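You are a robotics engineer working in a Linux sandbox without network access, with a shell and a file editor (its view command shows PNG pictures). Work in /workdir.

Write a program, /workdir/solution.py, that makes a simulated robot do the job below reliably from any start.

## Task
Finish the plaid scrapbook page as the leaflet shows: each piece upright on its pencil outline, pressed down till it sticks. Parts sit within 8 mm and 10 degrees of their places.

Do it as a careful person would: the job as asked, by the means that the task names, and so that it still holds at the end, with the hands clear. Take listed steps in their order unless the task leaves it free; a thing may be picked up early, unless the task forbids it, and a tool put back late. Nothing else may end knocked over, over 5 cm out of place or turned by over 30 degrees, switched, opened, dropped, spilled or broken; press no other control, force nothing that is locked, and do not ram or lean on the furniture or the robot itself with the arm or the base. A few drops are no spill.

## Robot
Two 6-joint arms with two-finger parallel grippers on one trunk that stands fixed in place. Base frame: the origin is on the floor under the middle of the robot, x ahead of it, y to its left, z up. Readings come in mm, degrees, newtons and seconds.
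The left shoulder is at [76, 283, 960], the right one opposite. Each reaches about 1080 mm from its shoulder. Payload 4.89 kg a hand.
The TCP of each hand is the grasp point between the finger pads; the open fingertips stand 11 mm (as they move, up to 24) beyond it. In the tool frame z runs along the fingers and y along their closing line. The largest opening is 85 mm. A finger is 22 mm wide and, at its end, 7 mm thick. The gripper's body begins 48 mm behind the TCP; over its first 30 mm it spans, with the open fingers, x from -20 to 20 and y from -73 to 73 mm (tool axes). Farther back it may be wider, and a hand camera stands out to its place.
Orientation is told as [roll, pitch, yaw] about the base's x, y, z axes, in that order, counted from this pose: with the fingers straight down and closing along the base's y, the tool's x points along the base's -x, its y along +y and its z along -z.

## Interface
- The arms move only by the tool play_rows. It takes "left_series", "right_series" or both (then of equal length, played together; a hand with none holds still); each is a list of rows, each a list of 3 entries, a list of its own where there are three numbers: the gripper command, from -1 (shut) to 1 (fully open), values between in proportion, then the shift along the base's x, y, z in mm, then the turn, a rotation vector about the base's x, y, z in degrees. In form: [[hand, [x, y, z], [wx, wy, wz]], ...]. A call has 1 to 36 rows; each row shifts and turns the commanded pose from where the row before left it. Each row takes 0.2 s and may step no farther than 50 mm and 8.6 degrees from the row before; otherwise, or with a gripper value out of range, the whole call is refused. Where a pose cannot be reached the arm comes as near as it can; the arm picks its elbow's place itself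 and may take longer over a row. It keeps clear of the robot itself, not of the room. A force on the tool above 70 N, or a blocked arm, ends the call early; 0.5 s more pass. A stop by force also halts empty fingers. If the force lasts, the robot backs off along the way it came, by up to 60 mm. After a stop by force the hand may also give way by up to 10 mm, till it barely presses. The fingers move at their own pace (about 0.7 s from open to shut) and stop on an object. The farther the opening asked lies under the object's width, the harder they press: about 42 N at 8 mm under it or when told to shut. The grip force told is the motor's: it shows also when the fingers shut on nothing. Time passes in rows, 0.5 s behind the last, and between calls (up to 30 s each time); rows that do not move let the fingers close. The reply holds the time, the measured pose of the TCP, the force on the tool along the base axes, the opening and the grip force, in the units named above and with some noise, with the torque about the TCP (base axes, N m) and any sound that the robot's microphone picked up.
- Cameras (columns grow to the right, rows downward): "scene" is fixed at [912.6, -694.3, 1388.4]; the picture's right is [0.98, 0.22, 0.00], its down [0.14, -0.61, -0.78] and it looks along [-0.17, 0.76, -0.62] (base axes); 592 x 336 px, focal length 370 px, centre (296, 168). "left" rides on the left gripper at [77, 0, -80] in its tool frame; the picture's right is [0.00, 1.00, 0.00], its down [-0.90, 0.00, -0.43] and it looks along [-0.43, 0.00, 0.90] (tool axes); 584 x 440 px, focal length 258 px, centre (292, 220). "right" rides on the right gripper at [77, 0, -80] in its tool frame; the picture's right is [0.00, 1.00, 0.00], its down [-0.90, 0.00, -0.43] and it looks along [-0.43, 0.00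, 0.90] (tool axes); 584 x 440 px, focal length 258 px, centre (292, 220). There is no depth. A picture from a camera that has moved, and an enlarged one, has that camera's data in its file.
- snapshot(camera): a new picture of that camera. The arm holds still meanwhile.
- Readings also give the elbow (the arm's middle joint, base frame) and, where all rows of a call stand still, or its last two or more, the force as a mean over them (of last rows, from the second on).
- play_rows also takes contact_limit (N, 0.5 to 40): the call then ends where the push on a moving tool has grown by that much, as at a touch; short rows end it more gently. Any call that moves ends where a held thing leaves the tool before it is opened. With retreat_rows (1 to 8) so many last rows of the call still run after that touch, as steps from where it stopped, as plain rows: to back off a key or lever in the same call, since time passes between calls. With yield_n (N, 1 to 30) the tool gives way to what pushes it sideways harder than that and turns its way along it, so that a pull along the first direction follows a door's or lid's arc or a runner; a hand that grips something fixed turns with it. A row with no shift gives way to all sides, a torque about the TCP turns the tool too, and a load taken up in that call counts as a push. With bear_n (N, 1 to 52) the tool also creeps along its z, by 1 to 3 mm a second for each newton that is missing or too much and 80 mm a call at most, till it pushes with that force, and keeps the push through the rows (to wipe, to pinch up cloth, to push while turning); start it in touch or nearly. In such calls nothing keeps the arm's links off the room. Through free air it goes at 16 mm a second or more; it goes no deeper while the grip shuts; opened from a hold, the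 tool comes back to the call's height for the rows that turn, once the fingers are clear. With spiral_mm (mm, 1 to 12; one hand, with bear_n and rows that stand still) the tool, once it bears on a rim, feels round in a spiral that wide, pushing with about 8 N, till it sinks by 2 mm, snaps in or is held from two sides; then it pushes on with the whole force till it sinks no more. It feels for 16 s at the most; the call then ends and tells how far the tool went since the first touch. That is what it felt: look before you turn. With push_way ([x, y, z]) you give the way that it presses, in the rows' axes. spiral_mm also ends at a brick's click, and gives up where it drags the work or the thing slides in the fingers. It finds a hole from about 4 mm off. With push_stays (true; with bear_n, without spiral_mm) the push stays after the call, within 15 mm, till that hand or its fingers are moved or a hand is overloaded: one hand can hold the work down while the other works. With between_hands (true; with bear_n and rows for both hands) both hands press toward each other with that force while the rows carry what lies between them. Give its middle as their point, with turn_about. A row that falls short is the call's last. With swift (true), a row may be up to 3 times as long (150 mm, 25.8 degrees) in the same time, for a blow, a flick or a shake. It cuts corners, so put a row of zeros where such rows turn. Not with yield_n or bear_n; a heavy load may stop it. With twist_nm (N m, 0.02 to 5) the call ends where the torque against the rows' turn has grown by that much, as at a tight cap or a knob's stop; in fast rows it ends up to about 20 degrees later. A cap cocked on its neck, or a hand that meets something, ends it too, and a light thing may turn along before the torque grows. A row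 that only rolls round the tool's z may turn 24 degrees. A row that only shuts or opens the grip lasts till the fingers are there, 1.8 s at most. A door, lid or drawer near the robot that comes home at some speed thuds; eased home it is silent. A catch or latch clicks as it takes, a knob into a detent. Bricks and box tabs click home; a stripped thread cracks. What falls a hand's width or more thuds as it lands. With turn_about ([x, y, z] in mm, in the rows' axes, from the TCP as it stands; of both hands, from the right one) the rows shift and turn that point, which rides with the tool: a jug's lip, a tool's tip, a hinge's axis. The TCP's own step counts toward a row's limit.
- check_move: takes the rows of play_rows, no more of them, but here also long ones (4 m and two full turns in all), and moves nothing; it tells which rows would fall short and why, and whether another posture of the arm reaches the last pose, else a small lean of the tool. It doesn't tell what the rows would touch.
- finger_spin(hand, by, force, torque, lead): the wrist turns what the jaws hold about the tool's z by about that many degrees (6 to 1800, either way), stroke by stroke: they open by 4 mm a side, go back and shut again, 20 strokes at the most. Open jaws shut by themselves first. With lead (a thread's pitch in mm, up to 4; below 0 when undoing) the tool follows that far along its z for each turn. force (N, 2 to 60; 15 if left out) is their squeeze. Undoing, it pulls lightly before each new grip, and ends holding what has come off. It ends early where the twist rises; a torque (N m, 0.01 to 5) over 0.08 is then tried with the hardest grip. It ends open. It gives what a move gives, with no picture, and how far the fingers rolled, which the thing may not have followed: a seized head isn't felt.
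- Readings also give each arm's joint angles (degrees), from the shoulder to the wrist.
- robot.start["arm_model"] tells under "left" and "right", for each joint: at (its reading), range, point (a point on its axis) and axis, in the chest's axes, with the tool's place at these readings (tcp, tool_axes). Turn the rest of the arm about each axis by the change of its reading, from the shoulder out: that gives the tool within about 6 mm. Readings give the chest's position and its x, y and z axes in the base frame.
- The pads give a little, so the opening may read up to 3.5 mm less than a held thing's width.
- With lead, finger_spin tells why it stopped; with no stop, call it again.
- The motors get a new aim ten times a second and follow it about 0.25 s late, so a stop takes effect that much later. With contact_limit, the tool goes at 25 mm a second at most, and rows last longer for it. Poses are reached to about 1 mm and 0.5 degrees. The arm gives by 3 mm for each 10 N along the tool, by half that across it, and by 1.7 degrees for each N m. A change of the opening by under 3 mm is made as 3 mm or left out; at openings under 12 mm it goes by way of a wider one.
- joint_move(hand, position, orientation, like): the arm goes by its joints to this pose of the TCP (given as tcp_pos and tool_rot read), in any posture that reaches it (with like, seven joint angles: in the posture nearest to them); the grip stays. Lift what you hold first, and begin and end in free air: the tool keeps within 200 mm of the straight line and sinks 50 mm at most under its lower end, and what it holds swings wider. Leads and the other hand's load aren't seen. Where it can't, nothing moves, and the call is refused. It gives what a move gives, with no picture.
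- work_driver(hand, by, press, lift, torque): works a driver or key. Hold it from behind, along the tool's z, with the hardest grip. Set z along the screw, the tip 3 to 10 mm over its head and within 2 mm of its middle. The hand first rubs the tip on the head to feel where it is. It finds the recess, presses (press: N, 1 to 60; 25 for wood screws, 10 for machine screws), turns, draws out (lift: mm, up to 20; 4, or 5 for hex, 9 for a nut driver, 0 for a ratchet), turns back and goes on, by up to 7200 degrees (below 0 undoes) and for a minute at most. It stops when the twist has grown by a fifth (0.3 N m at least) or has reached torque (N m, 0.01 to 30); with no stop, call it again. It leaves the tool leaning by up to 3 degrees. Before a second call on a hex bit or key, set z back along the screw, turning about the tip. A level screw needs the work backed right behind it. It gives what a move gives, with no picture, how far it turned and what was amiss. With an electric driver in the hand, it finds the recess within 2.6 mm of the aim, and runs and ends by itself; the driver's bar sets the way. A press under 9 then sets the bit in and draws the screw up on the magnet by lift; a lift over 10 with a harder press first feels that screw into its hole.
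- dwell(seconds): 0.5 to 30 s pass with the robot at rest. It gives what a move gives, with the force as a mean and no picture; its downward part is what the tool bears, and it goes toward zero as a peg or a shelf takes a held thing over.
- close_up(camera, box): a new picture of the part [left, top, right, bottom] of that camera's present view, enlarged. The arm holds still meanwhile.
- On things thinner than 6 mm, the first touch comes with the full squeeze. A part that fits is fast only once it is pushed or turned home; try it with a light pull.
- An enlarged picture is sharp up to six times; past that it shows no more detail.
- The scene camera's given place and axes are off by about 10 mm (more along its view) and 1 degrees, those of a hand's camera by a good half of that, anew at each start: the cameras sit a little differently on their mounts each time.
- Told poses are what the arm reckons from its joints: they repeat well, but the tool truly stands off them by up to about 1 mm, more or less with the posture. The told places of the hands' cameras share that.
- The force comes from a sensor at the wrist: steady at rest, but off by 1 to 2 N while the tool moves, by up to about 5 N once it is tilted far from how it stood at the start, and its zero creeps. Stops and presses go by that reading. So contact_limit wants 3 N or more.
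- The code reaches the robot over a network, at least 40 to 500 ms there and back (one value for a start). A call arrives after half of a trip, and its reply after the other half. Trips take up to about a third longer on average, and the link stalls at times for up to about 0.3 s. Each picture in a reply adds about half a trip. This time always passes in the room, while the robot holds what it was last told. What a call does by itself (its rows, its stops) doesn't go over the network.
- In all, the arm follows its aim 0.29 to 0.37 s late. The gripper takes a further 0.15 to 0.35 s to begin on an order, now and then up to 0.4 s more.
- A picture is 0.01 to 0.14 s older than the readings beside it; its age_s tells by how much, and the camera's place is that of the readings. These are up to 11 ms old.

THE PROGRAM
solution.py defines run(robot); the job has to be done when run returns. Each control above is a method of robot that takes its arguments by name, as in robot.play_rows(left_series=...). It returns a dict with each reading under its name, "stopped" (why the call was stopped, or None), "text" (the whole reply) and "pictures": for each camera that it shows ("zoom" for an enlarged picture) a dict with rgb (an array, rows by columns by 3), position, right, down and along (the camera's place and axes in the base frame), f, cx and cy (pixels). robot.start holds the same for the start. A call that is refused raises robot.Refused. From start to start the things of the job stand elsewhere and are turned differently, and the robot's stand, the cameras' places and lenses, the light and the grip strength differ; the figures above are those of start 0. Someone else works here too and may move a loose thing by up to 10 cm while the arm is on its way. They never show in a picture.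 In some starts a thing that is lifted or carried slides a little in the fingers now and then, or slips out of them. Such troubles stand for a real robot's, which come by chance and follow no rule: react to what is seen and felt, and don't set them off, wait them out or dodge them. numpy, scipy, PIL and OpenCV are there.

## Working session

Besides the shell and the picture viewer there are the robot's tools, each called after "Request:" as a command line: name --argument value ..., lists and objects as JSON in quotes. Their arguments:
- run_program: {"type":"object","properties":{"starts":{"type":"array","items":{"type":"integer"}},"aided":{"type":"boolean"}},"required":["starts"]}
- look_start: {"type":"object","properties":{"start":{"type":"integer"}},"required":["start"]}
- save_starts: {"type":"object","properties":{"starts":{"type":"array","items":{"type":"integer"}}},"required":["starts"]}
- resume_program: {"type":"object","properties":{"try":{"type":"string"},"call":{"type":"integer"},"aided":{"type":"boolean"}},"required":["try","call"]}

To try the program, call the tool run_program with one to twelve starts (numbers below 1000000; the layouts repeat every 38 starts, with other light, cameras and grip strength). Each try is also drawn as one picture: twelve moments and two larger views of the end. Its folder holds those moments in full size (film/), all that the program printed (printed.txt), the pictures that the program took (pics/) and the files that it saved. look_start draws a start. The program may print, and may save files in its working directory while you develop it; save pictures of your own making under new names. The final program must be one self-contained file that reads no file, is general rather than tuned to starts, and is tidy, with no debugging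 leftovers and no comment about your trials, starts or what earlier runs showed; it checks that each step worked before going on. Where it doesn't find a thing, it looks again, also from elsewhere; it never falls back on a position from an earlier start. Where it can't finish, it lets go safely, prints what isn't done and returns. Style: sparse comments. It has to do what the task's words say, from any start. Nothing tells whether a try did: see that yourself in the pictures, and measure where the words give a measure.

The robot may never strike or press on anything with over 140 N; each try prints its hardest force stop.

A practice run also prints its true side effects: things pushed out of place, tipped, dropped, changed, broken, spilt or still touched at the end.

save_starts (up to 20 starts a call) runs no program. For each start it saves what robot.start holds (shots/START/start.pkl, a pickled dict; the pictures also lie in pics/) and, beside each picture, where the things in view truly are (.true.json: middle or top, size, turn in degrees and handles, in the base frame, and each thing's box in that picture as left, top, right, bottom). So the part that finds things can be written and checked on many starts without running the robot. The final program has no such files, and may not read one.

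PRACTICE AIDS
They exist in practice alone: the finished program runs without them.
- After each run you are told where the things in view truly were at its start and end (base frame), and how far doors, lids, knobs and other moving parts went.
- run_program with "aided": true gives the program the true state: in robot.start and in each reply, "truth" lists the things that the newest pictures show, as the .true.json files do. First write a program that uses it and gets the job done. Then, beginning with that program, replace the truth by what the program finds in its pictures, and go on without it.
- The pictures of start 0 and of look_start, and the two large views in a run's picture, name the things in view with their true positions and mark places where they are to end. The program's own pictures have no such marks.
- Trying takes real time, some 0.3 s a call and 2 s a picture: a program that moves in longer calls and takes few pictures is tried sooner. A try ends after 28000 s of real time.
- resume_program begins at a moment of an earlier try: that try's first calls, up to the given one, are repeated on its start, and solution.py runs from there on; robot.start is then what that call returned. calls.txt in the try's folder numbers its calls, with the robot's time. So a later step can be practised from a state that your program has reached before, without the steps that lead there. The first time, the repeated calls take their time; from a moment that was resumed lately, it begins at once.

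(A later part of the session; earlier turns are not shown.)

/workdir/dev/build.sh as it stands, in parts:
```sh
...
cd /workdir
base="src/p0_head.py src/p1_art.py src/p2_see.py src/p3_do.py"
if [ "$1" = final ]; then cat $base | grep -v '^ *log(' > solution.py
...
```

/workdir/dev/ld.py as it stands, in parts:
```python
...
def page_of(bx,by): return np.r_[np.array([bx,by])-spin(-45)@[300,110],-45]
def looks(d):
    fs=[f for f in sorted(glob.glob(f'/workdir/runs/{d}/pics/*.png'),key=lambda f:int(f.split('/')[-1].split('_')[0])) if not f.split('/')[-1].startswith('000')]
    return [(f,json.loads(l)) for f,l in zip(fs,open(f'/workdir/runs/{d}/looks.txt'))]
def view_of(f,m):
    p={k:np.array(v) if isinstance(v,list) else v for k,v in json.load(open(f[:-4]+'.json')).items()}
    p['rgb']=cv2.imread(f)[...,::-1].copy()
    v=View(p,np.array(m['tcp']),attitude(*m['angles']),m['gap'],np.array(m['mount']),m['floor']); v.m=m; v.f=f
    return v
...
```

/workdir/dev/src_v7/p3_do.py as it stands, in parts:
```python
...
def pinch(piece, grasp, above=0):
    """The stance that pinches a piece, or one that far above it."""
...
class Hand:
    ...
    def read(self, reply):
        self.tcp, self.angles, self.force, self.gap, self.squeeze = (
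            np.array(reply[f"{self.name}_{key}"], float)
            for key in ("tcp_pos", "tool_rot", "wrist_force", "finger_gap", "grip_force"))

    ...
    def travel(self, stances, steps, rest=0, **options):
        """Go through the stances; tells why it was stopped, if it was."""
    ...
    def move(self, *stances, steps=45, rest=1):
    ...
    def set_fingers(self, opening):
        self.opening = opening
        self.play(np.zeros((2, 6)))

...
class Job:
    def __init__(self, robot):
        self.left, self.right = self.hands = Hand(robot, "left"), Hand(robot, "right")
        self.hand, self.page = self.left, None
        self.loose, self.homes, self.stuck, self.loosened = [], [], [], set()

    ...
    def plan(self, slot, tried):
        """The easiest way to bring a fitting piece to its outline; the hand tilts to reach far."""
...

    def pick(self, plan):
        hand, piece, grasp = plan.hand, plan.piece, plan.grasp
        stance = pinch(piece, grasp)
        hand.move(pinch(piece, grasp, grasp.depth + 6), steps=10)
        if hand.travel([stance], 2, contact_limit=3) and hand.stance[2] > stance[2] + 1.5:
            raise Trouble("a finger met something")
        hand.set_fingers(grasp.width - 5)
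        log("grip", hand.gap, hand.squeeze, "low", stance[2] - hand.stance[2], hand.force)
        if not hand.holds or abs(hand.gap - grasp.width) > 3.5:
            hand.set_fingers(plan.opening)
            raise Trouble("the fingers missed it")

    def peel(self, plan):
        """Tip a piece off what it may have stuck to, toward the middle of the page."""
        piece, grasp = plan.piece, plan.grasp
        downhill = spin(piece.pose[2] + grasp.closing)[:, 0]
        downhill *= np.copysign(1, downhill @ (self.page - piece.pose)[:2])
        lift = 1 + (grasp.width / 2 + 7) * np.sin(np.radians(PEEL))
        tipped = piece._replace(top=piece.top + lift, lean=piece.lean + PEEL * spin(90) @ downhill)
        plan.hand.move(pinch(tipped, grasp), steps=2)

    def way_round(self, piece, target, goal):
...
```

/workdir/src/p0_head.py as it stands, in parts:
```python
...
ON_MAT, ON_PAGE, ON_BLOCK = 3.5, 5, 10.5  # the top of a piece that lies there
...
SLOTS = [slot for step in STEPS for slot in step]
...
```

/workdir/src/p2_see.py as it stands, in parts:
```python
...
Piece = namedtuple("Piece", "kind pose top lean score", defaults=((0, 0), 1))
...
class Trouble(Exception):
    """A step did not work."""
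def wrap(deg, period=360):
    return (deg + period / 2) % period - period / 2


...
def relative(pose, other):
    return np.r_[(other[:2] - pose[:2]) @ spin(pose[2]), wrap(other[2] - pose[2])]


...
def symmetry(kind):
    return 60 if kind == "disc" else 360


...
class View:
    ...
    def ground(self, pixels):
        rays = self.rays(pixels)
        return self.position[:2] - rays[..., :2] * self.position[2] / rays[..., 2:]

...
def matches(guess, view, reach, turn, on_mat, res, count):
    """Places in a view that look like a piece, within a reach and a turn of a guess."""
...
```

View /workdir/pics/a.png

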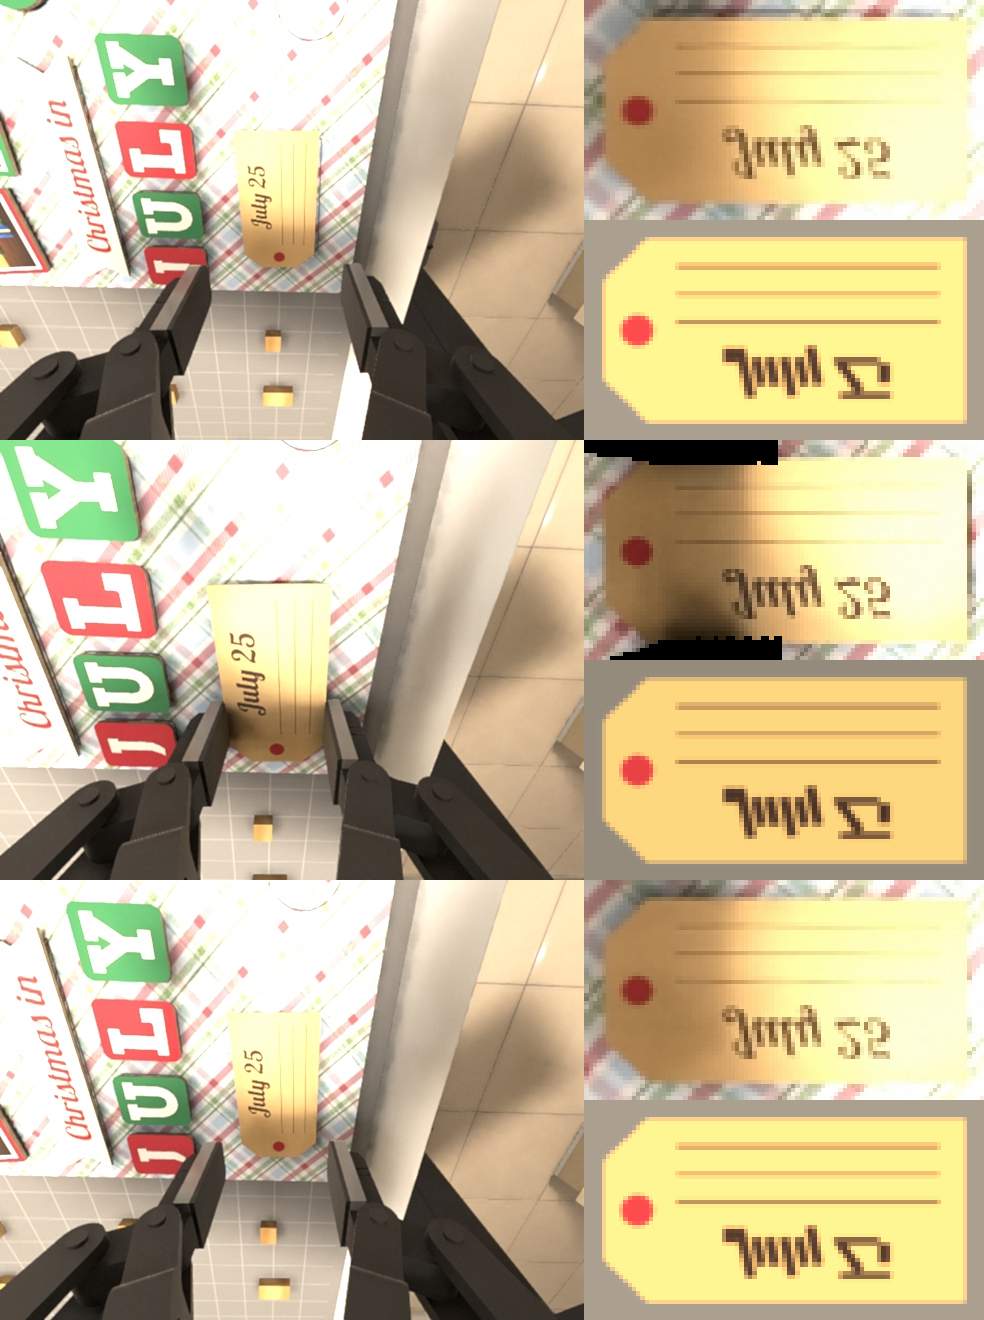

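```bash
cd /workdir && python3 - <<'E'
p='src/p3_do.py'; s=open(p).read()
old=s[s.index("    def pick(self, plan):"):s.index("    def peel(self, plan):")]
new='''    def pick(self, plan):
        """Pinch a piece by its edges, a little deeper if the fingers have just missed."""
        hand, piece, grasp = plan.hand, plan.piece, plan.grasp
        stance = pinch(piece, grasp, -.5 * min(self.misses, 2))
        hand.move(pinch(piece, grasp, grasp.depth + 6), steps=10)
        for _ in range(2):
            touched = hand.travel([stance], 2, contact_limit=3)
            short = hand.stance[2] - stance[2]
            if touched or short < .5:
                break
        if touched and short > 1.5:
            raise Trouble("a finger met something")
        hand.set_fingers(grasp.width - 5)
        log("grip", hand.gap, hand.squeeze, "low", stance[2] - hand.stance[2], hand.force, _)
        if not hand.holds or abs(hand.gap - grasp.width) > 3.5:
            self.misses += 1
            hand.set_fingers(plan.opening)
            raise Trouble("the fingers missed it")
        self.misses = 0

'''
s=s.replace(old,new)
s=s.replace("        self.hand, self.page = self.left, None\n","        self.hand, self.page, self.misses = self.left, None, 0\n")
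open(p,'w').write(s)
E
cat > dev/t21.py <<'E'
import sys,time; sys.path.insert(0,'/workdir/dev')
from ld import *
import ld
G=ld.__dict__; new=G['exposed_like']; old=lambda m,v,w:m
HOME={'tree snapshot':[(-370,75)],'wreath snapshot':[(-370,-70)],'bauble':[(-270,105)],'striped ornament':[(-270,0)],'bell':[(-270,-105)],'bow':[(-200,100),(-200,0),(-200,-100)],'banner':[(300,110)],'letter J':[(335,20)],'letter U':[(205,20)],'letter L':[(400,20)],'letter Y':[(270,20)],'tag':[(235,-85)],'disc':[(330,-85),(398,-85)]}
for k,x,y,a in SLOTS: HOME[k].append((x+2,y+2))
for d,b,ns in eval(sys.argv[1]):
    L=looks(d); page=page_of(*b)
    for n in ns:
        f,m=L[n-1]; v=view_of(f,m); mid=np.r_[v.ground(v.centre-[0,40]),-45]
        for name,fn in ('old',old),('new',new):
            G['exposed_like']=fn; t=time.time(); true=[]; false=[]
            for kind in HOME:
                for on in True,False:
                    for p in matches(Piece(kind,mid,ON_BLOCK),v,(280,200),180,on,2.5,3):
                        r=relative(page,p.pose); ok=min(np.hypot(r[0]-x,r[1]-y) for x,y in HOME[kind])<12 and abs(wrap(r[2],symmetry(kind)))<15
                        (true if ok else false).append((round(p.score,2),kind[-6:],int(on)))
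            tt={k:max(s for s,kk,_ in true if kk==k) for _,k,_ in true}
            print(d,n,name,'true min',sorted((s,k) for k,s in tt.items())[:3],'mean %.2f'%np.mean(list(tt.values())),'false top',sorted(false)[::-1][:4],'n>.4',sum(s>.4 for s,_,_ in false),'%.0fs'%(time.time()-t),flush=True)
E
(python3 dev/t21.py "[('052_start300',(972,-180),(16,17,149)),('045_start32',(1008,-216),(17,))]" > /tmp/a.txt &
python3 dev/t21.py "[('049_start201',(972,-180),(16,17,66)),('052_start306',(972,-39),(66,))]" > /tmp/b.txt; wait); cat /tmp/a.txt /tmp/b.txt
```

```text
052_start300 16 old true min [(0.87, 'apshot'), (0.9, 'bell'), (0.94, 'bauble')] mean 0.92 false top [(0.84, 'bauble', 0), (0.84, 'bauble', 0), (0.8, 'nament', 0), (0.79, 'bauble', 1)] n>.4 25 21s
052_start300 16 new true min [(0.87, 'apshot'), (0.9, 'bell'), (0.94, 'bauble')] mean 0.92 false top [(0.84, 'bauble', 0), (0.84, 'bauble', 0), (0.8, 'nament', 0), (0.79, 'bauble', 1)] n>.4 26 21s
052_start300 17 old true min [(0.51, 'tag'), (0.72, 'banner'), (0.85, 'tter U')] mean 0.80 false top [(0.83, 'tter J', 0), (0.82, 'tter J', 1), (0.67, 'tter U', 0), (0.65, 'tter U', 1)] n>.4 42 19s
052_start300 17 new true min [(0.71, 'banner'), (0.75, 'tag'), (0.84, 'tter U')] mean 0.83 false top [(0.83, 'tter J', 0), (0.82, 'tter J', 1), (0.66, 'tter U', 0), (0.62, 'tter U', 1)] n>.4 30 17s
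052_start300 149 old true min [(0.6, 'tag'), (0.74, 'apshot'), (0.84, 'bell')] mean 0.84 false top [(0.84, 'tter J', 0), (0.83, 'bauble', 0), (0.81, 'tter J', 1), (0.79, 'nament', 0)] n>.4 31 17s
052_start300 149 new true min [(0.63, 'tag'), (0.75, 'apshot'), (0.84, 'tter Y')] mean 0.85 false top [(0.84, 'tter J', 1), (0.84, 'tter J', 0), (0.81, 'bauble', 0), (0.79, 'nament', 0)] n>.4 29 15s
045_start32 17 old true min [(0.77, 'banner'), (0.83, 'tag'), (0.87, 'tter L')] mean 0.86 false top [(0.85, 'tter J', 0), (0.83, 'tter J', 1), (0.68, 'tter U', 0), (0.66, 'tter U', 1)] n>.4 35 15s
045_start32 17 new true min [(0.77, 'banner'), (0.84, 'tag'), (0.87, 'tter L')] mean 0.86 false top [(0.85, 'tter J', 0), (0.83, 'tter J', 1), (0.67, 'tter U', 0), (0.66, 'tter U', 1)] n>.4 34 15s
049_start201 16 old true min [(0.84, 'apshot'), (0.89, 'bell'), (0.92, 'bow')] mean 0.90 false top [(0.84, 'bauble', 0), (0.84, 'bauble', 0), (0.8, 'nament', 0), (0.79, 'bauble', 1)] n>.4 25 21s
049_start201 16 new true min [(0.84, 'apshot'), (0.89, 'bell'), (0.92, 'bow')] mean 0.90 false top [(0.84, 'bauble', 0), (0.84, 'bauble', 0), (0.8, 'nament', 0), (0.79, 'bauble', 1)] n>.4 24 21s
049_start201 17 old true min [(0.79, 'banner'), (0.85, 'tag'), (0.91, 'tter L')] mean 0.89 false top [(0.86, 'tter J', 0), (0.85, 'tter J', 1), (0.71, 'tter U', 0), (0.68, 'tter U', 1)] n>.4 35 19s
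049_start201 17 new true min [(0.79, 'banner'), (0.86, 'tag'), (0.91, 'tter L')] mean 0.89 false top [(0.86, 'tter J', 0), (0.85, 'tter J', 1), (0.71, 'tter U', 0), (0.68, 'tter U', 1)] n>.4 36 17s
049_start201 66 old true min [(0.81, 'apshot'), (0.81, 'banner'), (0.83, 'tag')] mean 0.90 false top [(0.89, 'tter J', 0), (0.87, 'tter J', 1), (0.84, 'bauble', 0), (0.79, 'bauble', 1)] n>.4 36 17s
049_start201 66 new true min [(0.78, 'banner'), (0.81, 'apshot'), (0.82, 'tag')] mean 0.90 false top [(0.88, 'tter J', 0), (0.86, 'tter J', 1), (0.84, 'bauble', 0), (0.79, 'bauble', 1)] n>.4 36 16s
052_start306 66 old true min [(0.79, 'banner'), (0.8, 'apshot'), (0.81, 'tag')] mean 0.89 false top [(0.88, 'tter J', 0), (0.86, 'tter J', 1), (0.85, 'bauble', 0), (0.8, 'bauble', 1)] n>.4 39 16s
052_start306 66 new true min [(0.74, 'tag'), (0.78, 'banner'), (0.8, 'apshot')] mean 0.88 false top [(0.88, 'tter J', 0), (0.86, 'tter J', 1), (0.84, 'bauble', 0), (0.79, 'nament', 0)] n>.4 39 16s
```

```bash
cd /workdir; ls; ls dev src; cmp solution.py dev/sol_v7.py && echo same; cat dev/build.sh; diff -r src dev/src_v7
```

```text
__pycache__
dev
pics
runs
shots
solution.py
src
start0
dev:
art.py
at1.py
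at2.py
base.py
build.sh
cal1.py
check.py
check46.py
drops.py
dropview.py
e1.py
e10.py
e11.py
e12.py
e13.py
e14.py
e15.py
e16.py
e17.py
e2.py
e3.py
e4.py
e5.py
e6.py
e7.py
e8.py
e9.py
ik.py
ld.py
moved.py
rigid.py
sol_v1.py
sol_v3.py
sol_v4.py
sol_v6.py
sol_v7.py
src_v4
src_v5
src_v7
stats.py
t1.py
t10.py
t11.py
t12.py
t13.py
t14.py
t15.py
t16.py
t17.py
t18.py
t19.py
t2.py
t20.py
t21.py
t3.py
t4.py
t5.py
t6.py
t7.py
t8.py
t9.py
tile.py
util.py
viz.py
x15.pkl
x7.pkl

src:
p0_head.py
p1_art.py
p2_see.py
p3_do.py
p8_drop.py
p9_log.py
same
#!/bin/bash
cd /workdir
base="src/p0_head.py src/p1_art.py src/p2_see.py src/p3_do.py"
if [ "$1" = final ]; then cat $base | grep -v '^ *log(' > solution.py
elif [ "$1" = drop ]; then cat $base src/p9_log.py src/p8_drop.py > solution.py
else cat $base src/p9_log.py > solution.py; fi
python3 -m py_compile solution.py && wc -l solution.py
diff -r src/p0_head.py dev/src_v7/p0_head.py
30,31d29
< BLACK, MIX = 15, np.float32([[1, -1, 0], [.4, .4, -.8], [.25, .3, .15]])
< UNMIX = np.linalg.inv(MIX)
diff -r src/p2_see.py dev/src_v7/p2_see.py
83,89c83,84
<     return np.log(np.float32(rgb) + BLACK) @ MIX.T
< 
< 
< def exposed_like(model, values, weights):
<     """Colours made as bright as the seen ones, and washed out where that saturates a camera."""
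<     gain = np.average((values - model) @ UNMIX[2], weights=weights + 1e-6)
<     return np.minimum(model @ UNMIX.T + gain, np.log(255 + BLACK)) @ MIX.T
---
>     mix = np.float32([[1, -1, 0], [.4, .4, -.8], [.25, .3, .15]])
>     return np.log(np.float32(rgb) + 15) @ mix.T
164c159
<         self.terms = np.array([[0 * x, 0 * x, np.ones_like(x), x, y]] * 3)
---
>         self.terms = np.array([[channel, channel, np.ones_like(x), x, y] for channel in values.reshape(-1, 3).T])
201,204c196
<         values, model, products = values.reshape(-1, 3), self.values.reshape(-1, 3), 0
<         if self.layer == "colour":
<             model = exposed_like(model, values, weights[:, 2])
<         self.terms[:, 0], self.terms[:, 1] = values.T, model.T
---
>         values, products = values.reshape(-1, 3), 0
205a198
>             self.terms[channel, 0] = values[:, channel]
diff -r src/p3_do.py dev/src_v7/p3_do.py
203c203
<         self.hand, self.page, self.misses = self.left, None, 0
---
>         self.hand, self.page = self.left, None
431d430
<         """Pinch a piece by its edges, a little deeper if the fingers have just missed."""
433c432
<         stance = pinch(piece, grasp, -.5 * min(self.misses, 2))
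---
>         stance = pinch(piece, grasp)
435,440c434
<         for _ in range(2):
<             touched = hand.travel([stance], 2, contact_limit=3)
<             short = hand.stance[2] - stance[2]
<             if touched or short < .5:
<                 break
<         if touched and short > 1.5:
---
>         if hand.travel([stance], 2, contact_limit=3) and hand.stance[2] > stance[2] + 1.5:
443c437
<         log("grip", hand.gap, hand.squeeze, "low", stance[2] - hand.stance[2], hand.force, _)
---
>         log("grip", hand.gap, hand.squeeze, "low", stance[2] - hand.stance[2], hand.force)
445d438
<             self.misses += 1
448d440
<         self.misses = 0
```

```bash
cd /workdir; cat src/p0_head.py; wc src/*.py; cat src/p2_see.py
```

```text
"""Finish the plaid scrapbook page: lay each piece on its pencil outline and press it down.

Lengths are in mm and angles in degrees. A pose is [x, y, angle] in the base frame;
a stance of a hand is [x, y, z, roll, tilt, yaw].
Heights count from the top of the page, as the hand in use has felt it.
"""
from collections import Counter, namedtuple
from contextlib import suppress
from functools import lru_cache
from itertools import product

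import cv2
import numpy as np
from scipy.ndimage import gaussian_filter1d
from scipy.optimize import least_squares, minimize
from scipy.sparse.csgraph import dijkstra
from scipy.spatial.distance import cdist
from scipy.spatial.transform import Rotation

CAMERA = 77, 0, -80  # in the tool frame
HALF_PAGE, THICKNESS, MAT = 152.5, 5, -1.5
ON_MAT, ON_PAGE, ON_BLOCK = 3.5, 5, 10.5  # the top of a piece that lies there
BITES = 4, 3.2, 2.6, 2  # how far the fingers reach down an edge, clear of the sticky underside
CARRY, HOVER = 22, 9
PEEL = 8
PRESS_FORCE = 25
ATTEMPTS = 6
LOOKOUTS = (280, -60, 380), (60, -60, 300), (330, 30, 330), (300, -160, 450)  # from the middle of the page
FAINT_MATCH, WEAK_MATCH, FAIR_MATCH, GOOD_MATCH = .2, .4, .5, .65
BLACK, MIX = 15, np.float32([[1, -1, 0], [.4, .4, -.8], [.25, .3, .15]])
UNMIX = np.linalg.inv(MIX)

# The leaflet's steps: each piece's outline as (x, y, angle) from the middle of the page.
STEPS = [
    [("tree snapshot", -113, 88, 5), ("wreath snapshot", -43, 80, -4)],
    [("bell", 120, 4, 0), ("striped ornament", 72, -55, 0), ("bauble", 22, 7.5, 0)],
    [("bow", 22, 59, 0), ("bow", 72, -4, 0), ("bow", 120, 51, 0)],
    [("banner", -77, 8, 0)],
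    [("letter Y", -20, -38, 0), ("letter L", -57, -38, 0), ("letter U", -94, -38, 0), ("letter J", -131, -38, 0)],
    [("tag", -88, -106, 3), ("disc", 12, -115, 0), ("disc", 118, -115, 0)],
]
SLOTS = [slot for step in STEPS for slot in step]
COUNTS = Counter(slot[0] for slot in SLOTS)

# Where a piece can be pinched, best first: (x, y, direction of closing, width).
GRIPS = {
    "tree snapshot": [(0, y, 0, 57) for y in (8, -12, 0, 24, -26)],
    "wreath snapshot": [(0, y, 0, 57) for y in (10, -12, 0, 24, -26)],
    "bauble": [(0, 3, 0, 42), (0, 0, 90, 66), (0, 9, 0, 42), (0, -3, 0, 42)],
    "striped ornament": [(0, 1, 0, 42), (0, 12, 0, 42), (0, 0, 90, 66), (0, -10, 0, 41)],
    "bell": [(0, -19, 0, 42), (0, 0, 90, 58)],
    "bow": [(0, 3, 0, 38), (0, 0, 90, 21)],
    "banner": [(x, 0, 90, 26) for x in (0, -25, 25, -45, 45)],
    "disc": [(0, 0, a, 34) for a in (0, 90, 45, 135, 22, 68, 112, 158)],
    "tag": [(x, 0, 90, 44) for x in (0, -18, 25, 12, -26)],
    **{"letter " + c: [(0, 0, 90, 38), (0, 0, 0, 29), (0, 12, 0, 29), (0, -12, 0, 29), (9, 0, 90, 38), (-9, 0, 90, 38)]
       for c in "JULY"},
}


   60   504  2765 src/p0_head.py
  101   857  5628 src/p1_art.py
  361  1976 16481 src/p2_see.py
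  633  3478 31288 src/p3_do.py
   43   176  1601 src/p8_drop.py
   15    57   643 src/p9_log.py
 1213  7048 58406 total


# top: the height of the middle of its face; lean: a rotation vector about the base's x and y.
Piece = namedtuple("Piece", "kind pose top lean score", defaults=((0, 0), 1))
Grasp = namedtuple("Grasp", "x y closing width flip tilt depth askew")
Plan = namedtuple("Plan", "cost hand piece grasp opening tight")


class Trouble(Exception):
    """A step did not work."""


def wrap(deg, period=360):
    return (deg + period / 2) % period - period / 2


def placed(pose, points):
    return points @ spin(pose[2]).T + pose[:2]


def compose(pose, inner):
    return np.r_[placed(pose, np.asarray(inner[:2])), pose[2] + inner[2]]


def relative(pose, other):
    return np.r_[(other[:2] - pose[:2]) @ spin(pose[2]), wrap(other[2] - pose[2])]


def grid(half_x, half_y, res):
    x, y = (np.arange(-(h // res), h // res + 1) * res for h in (half_x, half_y))
    return np.stack(np.meshgrid(x, y), -1)


def outline(kind):
    return ART[kind][0][1]


def symmetry(kind):
    return 60 if kind == "disc" else 360


def frame(piece):
    return Rotation.from_rotvec([*piece.lean, 0], degrees=True) * Rotation.from_euler("z", piece.pose[2], degrees=True)


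def on_face(piece, points):
    """Where points of a piece's face are in space."""
    return points @ frame(piece).as_matrix()[:, :2].T + [*piece.pose[:2], piece.top]


def footprint(piece):
    return on_face(piece, outline(piece.kind))[:, :2]


def apart(piece, other):
    return np.hypot(*(piece.pose - other.pose)[:2])


def may_touch(piece, other):
    return apart(piece, other) < outline(piece.kind).max() + outline(other.kind).max()


def block_under(piece):
    return placed(piece.pose, .45 * box(*outline(piece.kind).min(0), *outline(piece.kind).max(0)))


def rim(polygon):
    return np.vstack([np.linspace(a, b, int(np.linalg.norm(b - a)) + 1, endpoint=False)
                      for a, b in zip(polygon, np.roll(polygon, -1, 0))])


def clearance(points, polygon):
    polygon = np.float32(polygon)
    return min((-cv2.pointPolygonTest(polygon, (float(x), float(y)), True) for x, y in points), default=np.inf)


def blurred(image, sigma):
    return cv2.GaussianBlur(image, (0, 0), sigma)


def colours(rgb):
    """Two hues and a brightness on a log scale, so that light and colour cast only add to them."""
    return np.log(np.float32(rgb) + BLACK) @ MIX.T


def exposed_like(model, values, weights):
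    """Colours made as bright as the seen ones, and washed out where that saturates a camera."""
    gain = np.average((values - model) @ UNMIX[2], weights=weights + 1e-6)
    return np.minimum(model @ UNMIX.T + gain, np.log(255 + BLACK)) @ MIX.T


def tip_length(gap):
    """How far the fingertips stand beyond the TCP at an opening."""
    return np.sqrt(57.5 ** 2 - (gap / 2 - 5.5) ** 2) - 33


class View:
    """A hand camera's picture, with the camera's place corrected by the error of its mount."""

    def __init__(self, picture, tcp, tool, gap, mount, floor):
        self.picture = picture
        self.centre = np.array([picture["cx"], picture["cy"]]) - .5
        self.aim(mount, floor)
        self.layers = {"colour": colours(picture["rgb"])}
        self.free = np.float32(self.past_fingers(tcp - [0, 0, floor], tool, gap))

    def aim(self, mount, floor):
        axes = np.array([self.picture[k] for k in ("right", "down", "along")]).T
        self.position = self.picture["position"] + axes @ mount[:3] - [0, 0, floor]
        self.axes = axes @ Rotation.from_rotvec(mount[3:], degrees=True).as_matrix()

    def rays(self, pixels):
        flat = (pixels - self.centre) / self.picture["f"]
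        return np.concatenate([flat, np.ones_like(flat[..., :1])], -1) @ self.axes.T

    def past_fingers(self, tcp, tool, gap):
        rows, columns = self.picture["rgb"].shape[:2]
        dx, dy, dz = np.moveaxis(self.rays(np.indices((columns, rows)).T) @ tool, -1, 0)
        x, y, z = (self.position - tcp) @ tool
        inward, tip = np.maximum(-dx, 1e-6), tip_length(gap)
        enters = z + dz * (x - 13) / inward
        leaves = np.minimum((x + 12) / inward, (tip - z) / dz)
        return (enters > tip + 2) | (abs(y + leaves * dy) < gap / 2) & (enters > -25)

    def pixels(self, xy, z):
        seen = (xy - self.position[:2]) @ self.axes[:2] + (z - self.position[2]) * self.axes[2]
        return self.centre + self.picture["f"] * seen[..., :2] / np.maximum(seen[..., 2:], 1)

    def ground(self, pixels):
        rays = self.rays(pixels)
        return self.position[:2] - rays[..., :2] * self.position[2] / rays[..., 2:]

    def hide(self, polygon, z):
        shape = np.int32(self.pixels(polygon, z))
        cv2.fillPoly(self.free, [shape], 0)
        cv2.polylines(self.free, [shape], True, 0, int(self.scale(8)) + 1)

    def scale(self, mm):
        return mm * self.picture["f"] / self.position[2]

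    def layer(self, name):
        """The colours, or as "detail" what is left of them without the soft shadows."""
        if name not in self.layers:
            colour, free, size = self.layers["colour"], self.free[..., None], self.scale(7)
            light = blurred(colour * free, size) / (blurred(self.free, size)[..., None] + 1e-3)
            self.layers[name] = blurred((colour - light) * free, self.scale(.6))
        return self.layers[name]

    def sample(self, xy, z=0, layer="colour", smooth=0):
        where = np.float32(self.pixels(xy, z))
        image = blurred(self.layer(layer), self.scale(smooth)) if smooth else self.layer(layer)
        values = cv2.remap(image, where, None, cv2.INTER_LINEAR)
        return values, cv2.remap(self.free, where, None, cv2.INTER_LINEAR) > .99


class Pattern:
    """How a flat thing looks: values and their weights on a grid in its own frame."""

    def __init__(self, values, weights, res, layer="colour"):
        self.values, self.weights, self.res, self.layer = values, weights, res, layer
        self.middle = (np.array(values.shape[1::-1]) - 1) / 2
        self.points = grid(*(self.middle + .5) * res, res)
        x, y = self.points.reshape(-1, 2).T
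        self.terms = np.array([[0 * x, 0 * x, np.ones_like(x), x, y]] * 3)

    def turned(self, angle, res):
        corners = self.points[[0, -1], 0] @ spin(angle).T
        where = np.float32(grid(*abs(corners).max(0), res) @ spin(angle) / self.res + self.middle)
        soft = blurred(self.values, .4 * res / self.res)
        return (cv2.remap(soft, where, None, cv2.INTER_LINEAR, borderMode=cv2.BORDER_REPLICATE),
                cv2.remap(self.weights, where, None, cv2.INTER_NEAREST))

    def candidates(self, view, around, reach, angles, z, res, count):
        """The best distinct poses, from a coarse search within reach of a place."""
        points = grid(*np.add(reach, np.hypot(*self.middle) * self.res + res), res)
        image, seen = view.sample(placed(around, points), z, self.layer, .35 * res)
        if not seen.any():
            return []
        image[~seen] = np.median(image[seen], 0)
        image += np.random.default_rng(0).normal(0, .02, image.shape)
        peaks = []
        for angle in angles:
            values, weights = self.turned(angle, res)
            scores = np.nan_to_num(cv2.matchTemplate(image, values, cv2.TM_CCOEFF_NORMED, mask=weights))
            inner = points[len(values) // 2:, values.shape[1] // 2:]
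            for row, column in np.argwhere((scores == cv2.dilate(scores, np.ones((7, 7)))) & (scores > .2)):
                peaks.append((scores[row, column], *inner[row, column], angle))
        found = []
        for _, *pose in sorted(peaks, reverse=True):
            if len(found) < count and all((abs(relative(np.array(pose), f)) > (10, 10, 35)).any() for f in found):
                found.append(np.array(pose))
        return [compose(around, pose) for pose in found]

    def score(self, view, piece):
        """Correlation with a view, leaving out any even slope of the light."""
        points = on_face(piece, self.points)
        values, seen = view.sample(points[..., :2], points[..., 2:], self.layer)
        weights = (self.weights * seen[..., None]).reshape(-1, 3)
        if weights[:, 0].sum() < min(.65 * self.weights[..., 0].sum(), 2000 / self.res ** 2):
            return 0
        values, model, products = values.reshape(-1, 3), self.values.reshape(-1, 3), 0
        if self.layer == "colour":
            model = exposed_like(model, values, weights[:, 2])
        self.terms[:, 0], self.terms[:, 1] = values.T, model.T
        for channel in range(3):
            sums = (self.terms[channel] * weights[:, channel]) @ self.terms[channel].T
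            products += sums[:2, :2] - sums[:2, 2:] @ np.linalg.solve(sums[2:, 2:] + 1e-6 * np.eye(3), sums[2:, :2])
        return products[0, 1] / np.sqrt(products[0, 0] * products[1, 1] + 1e-9)

    def fit(self, views, guess, in_space=False):
        """The best match near a guess; in space, its height and lean are fitted too."""
        start = np.r_[guess.pose, guess.top, guess.lean]
        steps = np.diag([1.5, 1.5, 2, 2, 8, 8][:6 if in_space else 3])

        def piece(q):
            q = np.r_[q, start[len(q):]]
            return guess._replace(pose=q[:3], top=q[3], lean=q[4:])

        first = start[:len(steps)]
        options = {"initial_simplex": np.vstack([first, first + steps]), "xatol": .1, "fatol": 1e-3, "maxfev": 600}
        best = minimize(lambda q: -np.mean([self.score(view, piece(q)) for view in views]), first,
                        method="Nelder-Mead", options=options)
        return piece(best.x)._replace(score=-best.fun)


@lru_cache(maxsize=None)
def drawing(kind, on_mat, res):
    """A piece's pattern. The brightness around it is only known on the mat."""
    points = grid(*outline(kind).max(0) + 3 + res, res)
    fine = 5
    canvas = np.full((len(points) * fine, points.shape[1] * fine, 3), GREY, np.uint8)
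    for colour, *polygons in ART[kind]:
        for polygon in polygons:
            corners = ((polygon - points[0, 0]) / res * fine + fine // 2) * 16
            cv2.fillPoly(canvas, [np.int32(corners)], colour, shift=4)
    inside = np.array([[-clearance([p], outline(kind)) for p in row] for row in points])
    canvas[cv2.resize(inside, canvas.shape[1::-1]) < 0] = GREY
    image = cv2.resize(blurred(canvas, .3 * fine), points.shape[1::-1], interpolation=cv2.INTER_AREA)
    weights = np.stack([inside > -3, inside > -3, inside > (-3 if on_mat else res)], -1)
    return Pattern(colours(image), np.float32(weights), res)


def spot_page(view, heights=range(-120, 121, 15)):
    """A bright square with a dark border, at any turn and table height: its pose and height."""
    below = np.r_[view.position[:2], 0]
    points, square = grid(600, 600, 4), grid(232, 232, 4)
    templates = []
    for angle in range(-87, 1, 3):
        bright = np.float32(abs(square @ spin(angle)).max(-1) < HALF_PAGE)
        templates.append((angle, blurred(bright, .6) - blurred(bright, 2)))
    best = (-np.inf,)
    for z in heights:
        image, seen = view.sample(placed(below, points), z, "detail", 1.5)
        for angle, template in templates:
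            scores = cv2.matchTemplate(np.clip(image[..., 2], -.1, .1) * seen, template, cv2.TM_CCORR)
            _, score, _, (column, row) = cv2.minMaxLoc(scores)
            best = max(best, (score, *points[row + len(square) // 2, column + len(square) // 2], angle, z))
    return compose(below, best[1:4]), best[4]


def page_edges(view, page, reach):
    """Pixels on the page's edges, with the outward direction of each in the page's frame."""
    across, along = np.arange(-reach - 4, reach + 4, .25), np.linspace(-14, 14, 15)
    pixels, normals = [], []
    for side, middle in product(range(0, 360, 90), np.linspace(-132, 132, 9)):
        edge = compose(page, [0, 0, side])
        values, seen = view.sample(placed(edge, np.stack(np.meshgrid(across + HALF_PAGE, along + middle), -1)))
        profile = np.median(values[..., 2], 0)
        fall = -gaussian_filter1d(profile, 3, order=1)
        i = 16 + np.argmax(fall[16:-16])
        if seen.all() and profile[i - 12] - profile[i + 12] > .12 and fall[i] > max(fall[i - 1], fall[i + 1]):
            shift = (fall[i - 1] - fall[i + 1]) / (fall[i - 1] - 2 * fall[i] + fall[i + 1]) / 8
            pixels.append(view.pixels(placed(edge, np.array([HALF_PAGE + across[i] + shift, middle])), 0))
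            normals.append(spin(side)[:, 0])
    return np.reshape(pixels, (-1, 2)), np.reshape(normals, (-1, 2))


def fit_page(views, page, floor, mount, spreads, reaches):
    """Adjust page pose, page height and camera mount to the page's edges in the views.

    The spreads tell how far the height, the mount's shift and its turn may be off.
    """
    start = np.r_[page, floor, mount, 0]
    prior = np.r_[0, 0, 0, .3 / np.repeat(spreads, (1, 3, 3)), .3]

    def misses(q):
        out = []
        for view, (pixels, normals) in zip(views, edges):
            view.aim(q[4:10], q[3])
            inside = (view.ground(pixels) - q[:2]) @ spin(q[2])
            out.append((inside * normals).sum(1) - HALF_PAGE - q[10] / view.scale(1))
        return np.concatenate(out)

    q = start
    for reach in reaches:
        for view in views:
            view.aim(q[4:10], q[3])
        edges = [page_edges(view, q[:3], reach) for view in views]
        q = least_squares(lambda q: np.r_[misses(q), (q - start) * prior], q, loss="cauchy", f_scale=.6).x
    good = np.vstack([normals for _, normals in edges])[abs(misses(q)) < 1.2]
    if len(good) < 10 * len(views) or abs(good).sum(0).min() < 3:
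        raise Trouble("the page's edges are not where they seemed to be")
    return q[:3], q[3], q[4:10]


def page_pattern(views, page, res):
    points = grid(HALF_PAGE + 6, HALF_PAGE + 6, res)
    total, weight = 0, 1e-6
    for view in views:
        values, seen = view.sample(placed(page, points), 0, "detail", .3 * res)
        total, weight = total + values * seen[..., None], weight + seen[..., None]
    return Pattern(np.float32(total / weight), np.float32(np.repeat(weight > .5, 3, -1)), res, "detail")


def upright_page(views, page):
    """The page's pose, turned so that the leaflet's layout falls on the pencil lines."""
    pencil = np.vstack([placed(np.array(place), rim(outline(kind) * .94)) for step in STEPS for kind, *place in step])
    darkness = []
    for turn in range(0, 360, 90):
        samples = [view.sample(placed(compose(page, [0, 0, turn]), pencil)[None], 0, "detail") for view in views]
        darkness.append(-np.concatenate([values[seen][:, 2] for values, seen in samples]).mean())
    second, best = np.sort(darkness)[-2:]
    if best < max(2 * second, .01):
        raise Trouble("the pencil outlines don't show")
    return compose(page, [0, 0, 90 * np.argmax(darkness)])


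def matches(guess, view, reach, turn, on_mat, res, count):
    """Places in a view that look like a piece, within a reach and a turn of a guess."""
    pattern, period = drawing(guess.kind, on_mat, 1), symmetry(guess.kind)
    step = min(15, 500 / outline(guess.kind).max())
    turn = min(turn, period / 2)
    angles = np.linspace(-turn, turn, 2 * int(np.ceil(turn / step)) + 1)
    found = [pattern.fit([view], guess._replace(pose=pose))
             for pose in pattern.candidates(view, guess.pose, reach, angles, guess.top, res, count)]
    for piece in found:
        piece.pose[2] = guess.pose[2] + wrap(piece.pose[2] - guess.pose[2], period)
    return found


def best_match(guess, view, reach, turn, least=FAIR_MATCH, grounds=(False,)):
    found = [piece for on_mat in grounds for piece in matches(guess, view, (reach, reach), turn, on_mat, 1.5, 2)]
    piece = max(found, key=lambda p: p.score, default=None)
    if piece is None or piece.score < least:
        raise Trouble("it isn't where it should be")
    return piece


def piece_in_space(guess, views):
    """A piece's place, height and lean from views on different sides of it."""
    sights, places = [], []
    for view in views:
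        seen = best_match(guess, view, 25, 30, WEAK_MATCH, (True, False))
        slant = (view.position[:2] - seen.pose[:2]) / (view.position[2] - guess.top)
        sights.append(np.c_[np.eye(2), -slant])
        places.append(seen.pose[:2])
    x, y, rise = np.linalg.lstsq(np.vstack(sights), np.concatenate(places), rcond=None)[0]
    piece = seen._replace(pose=np.array([x, y, seen.pose[2]]), top=guess.top + rise)
    for _ in range(2):
        piece = drawing(guess.kind, False, 1).fit(views, piece, in_space=True)
    return piece
```

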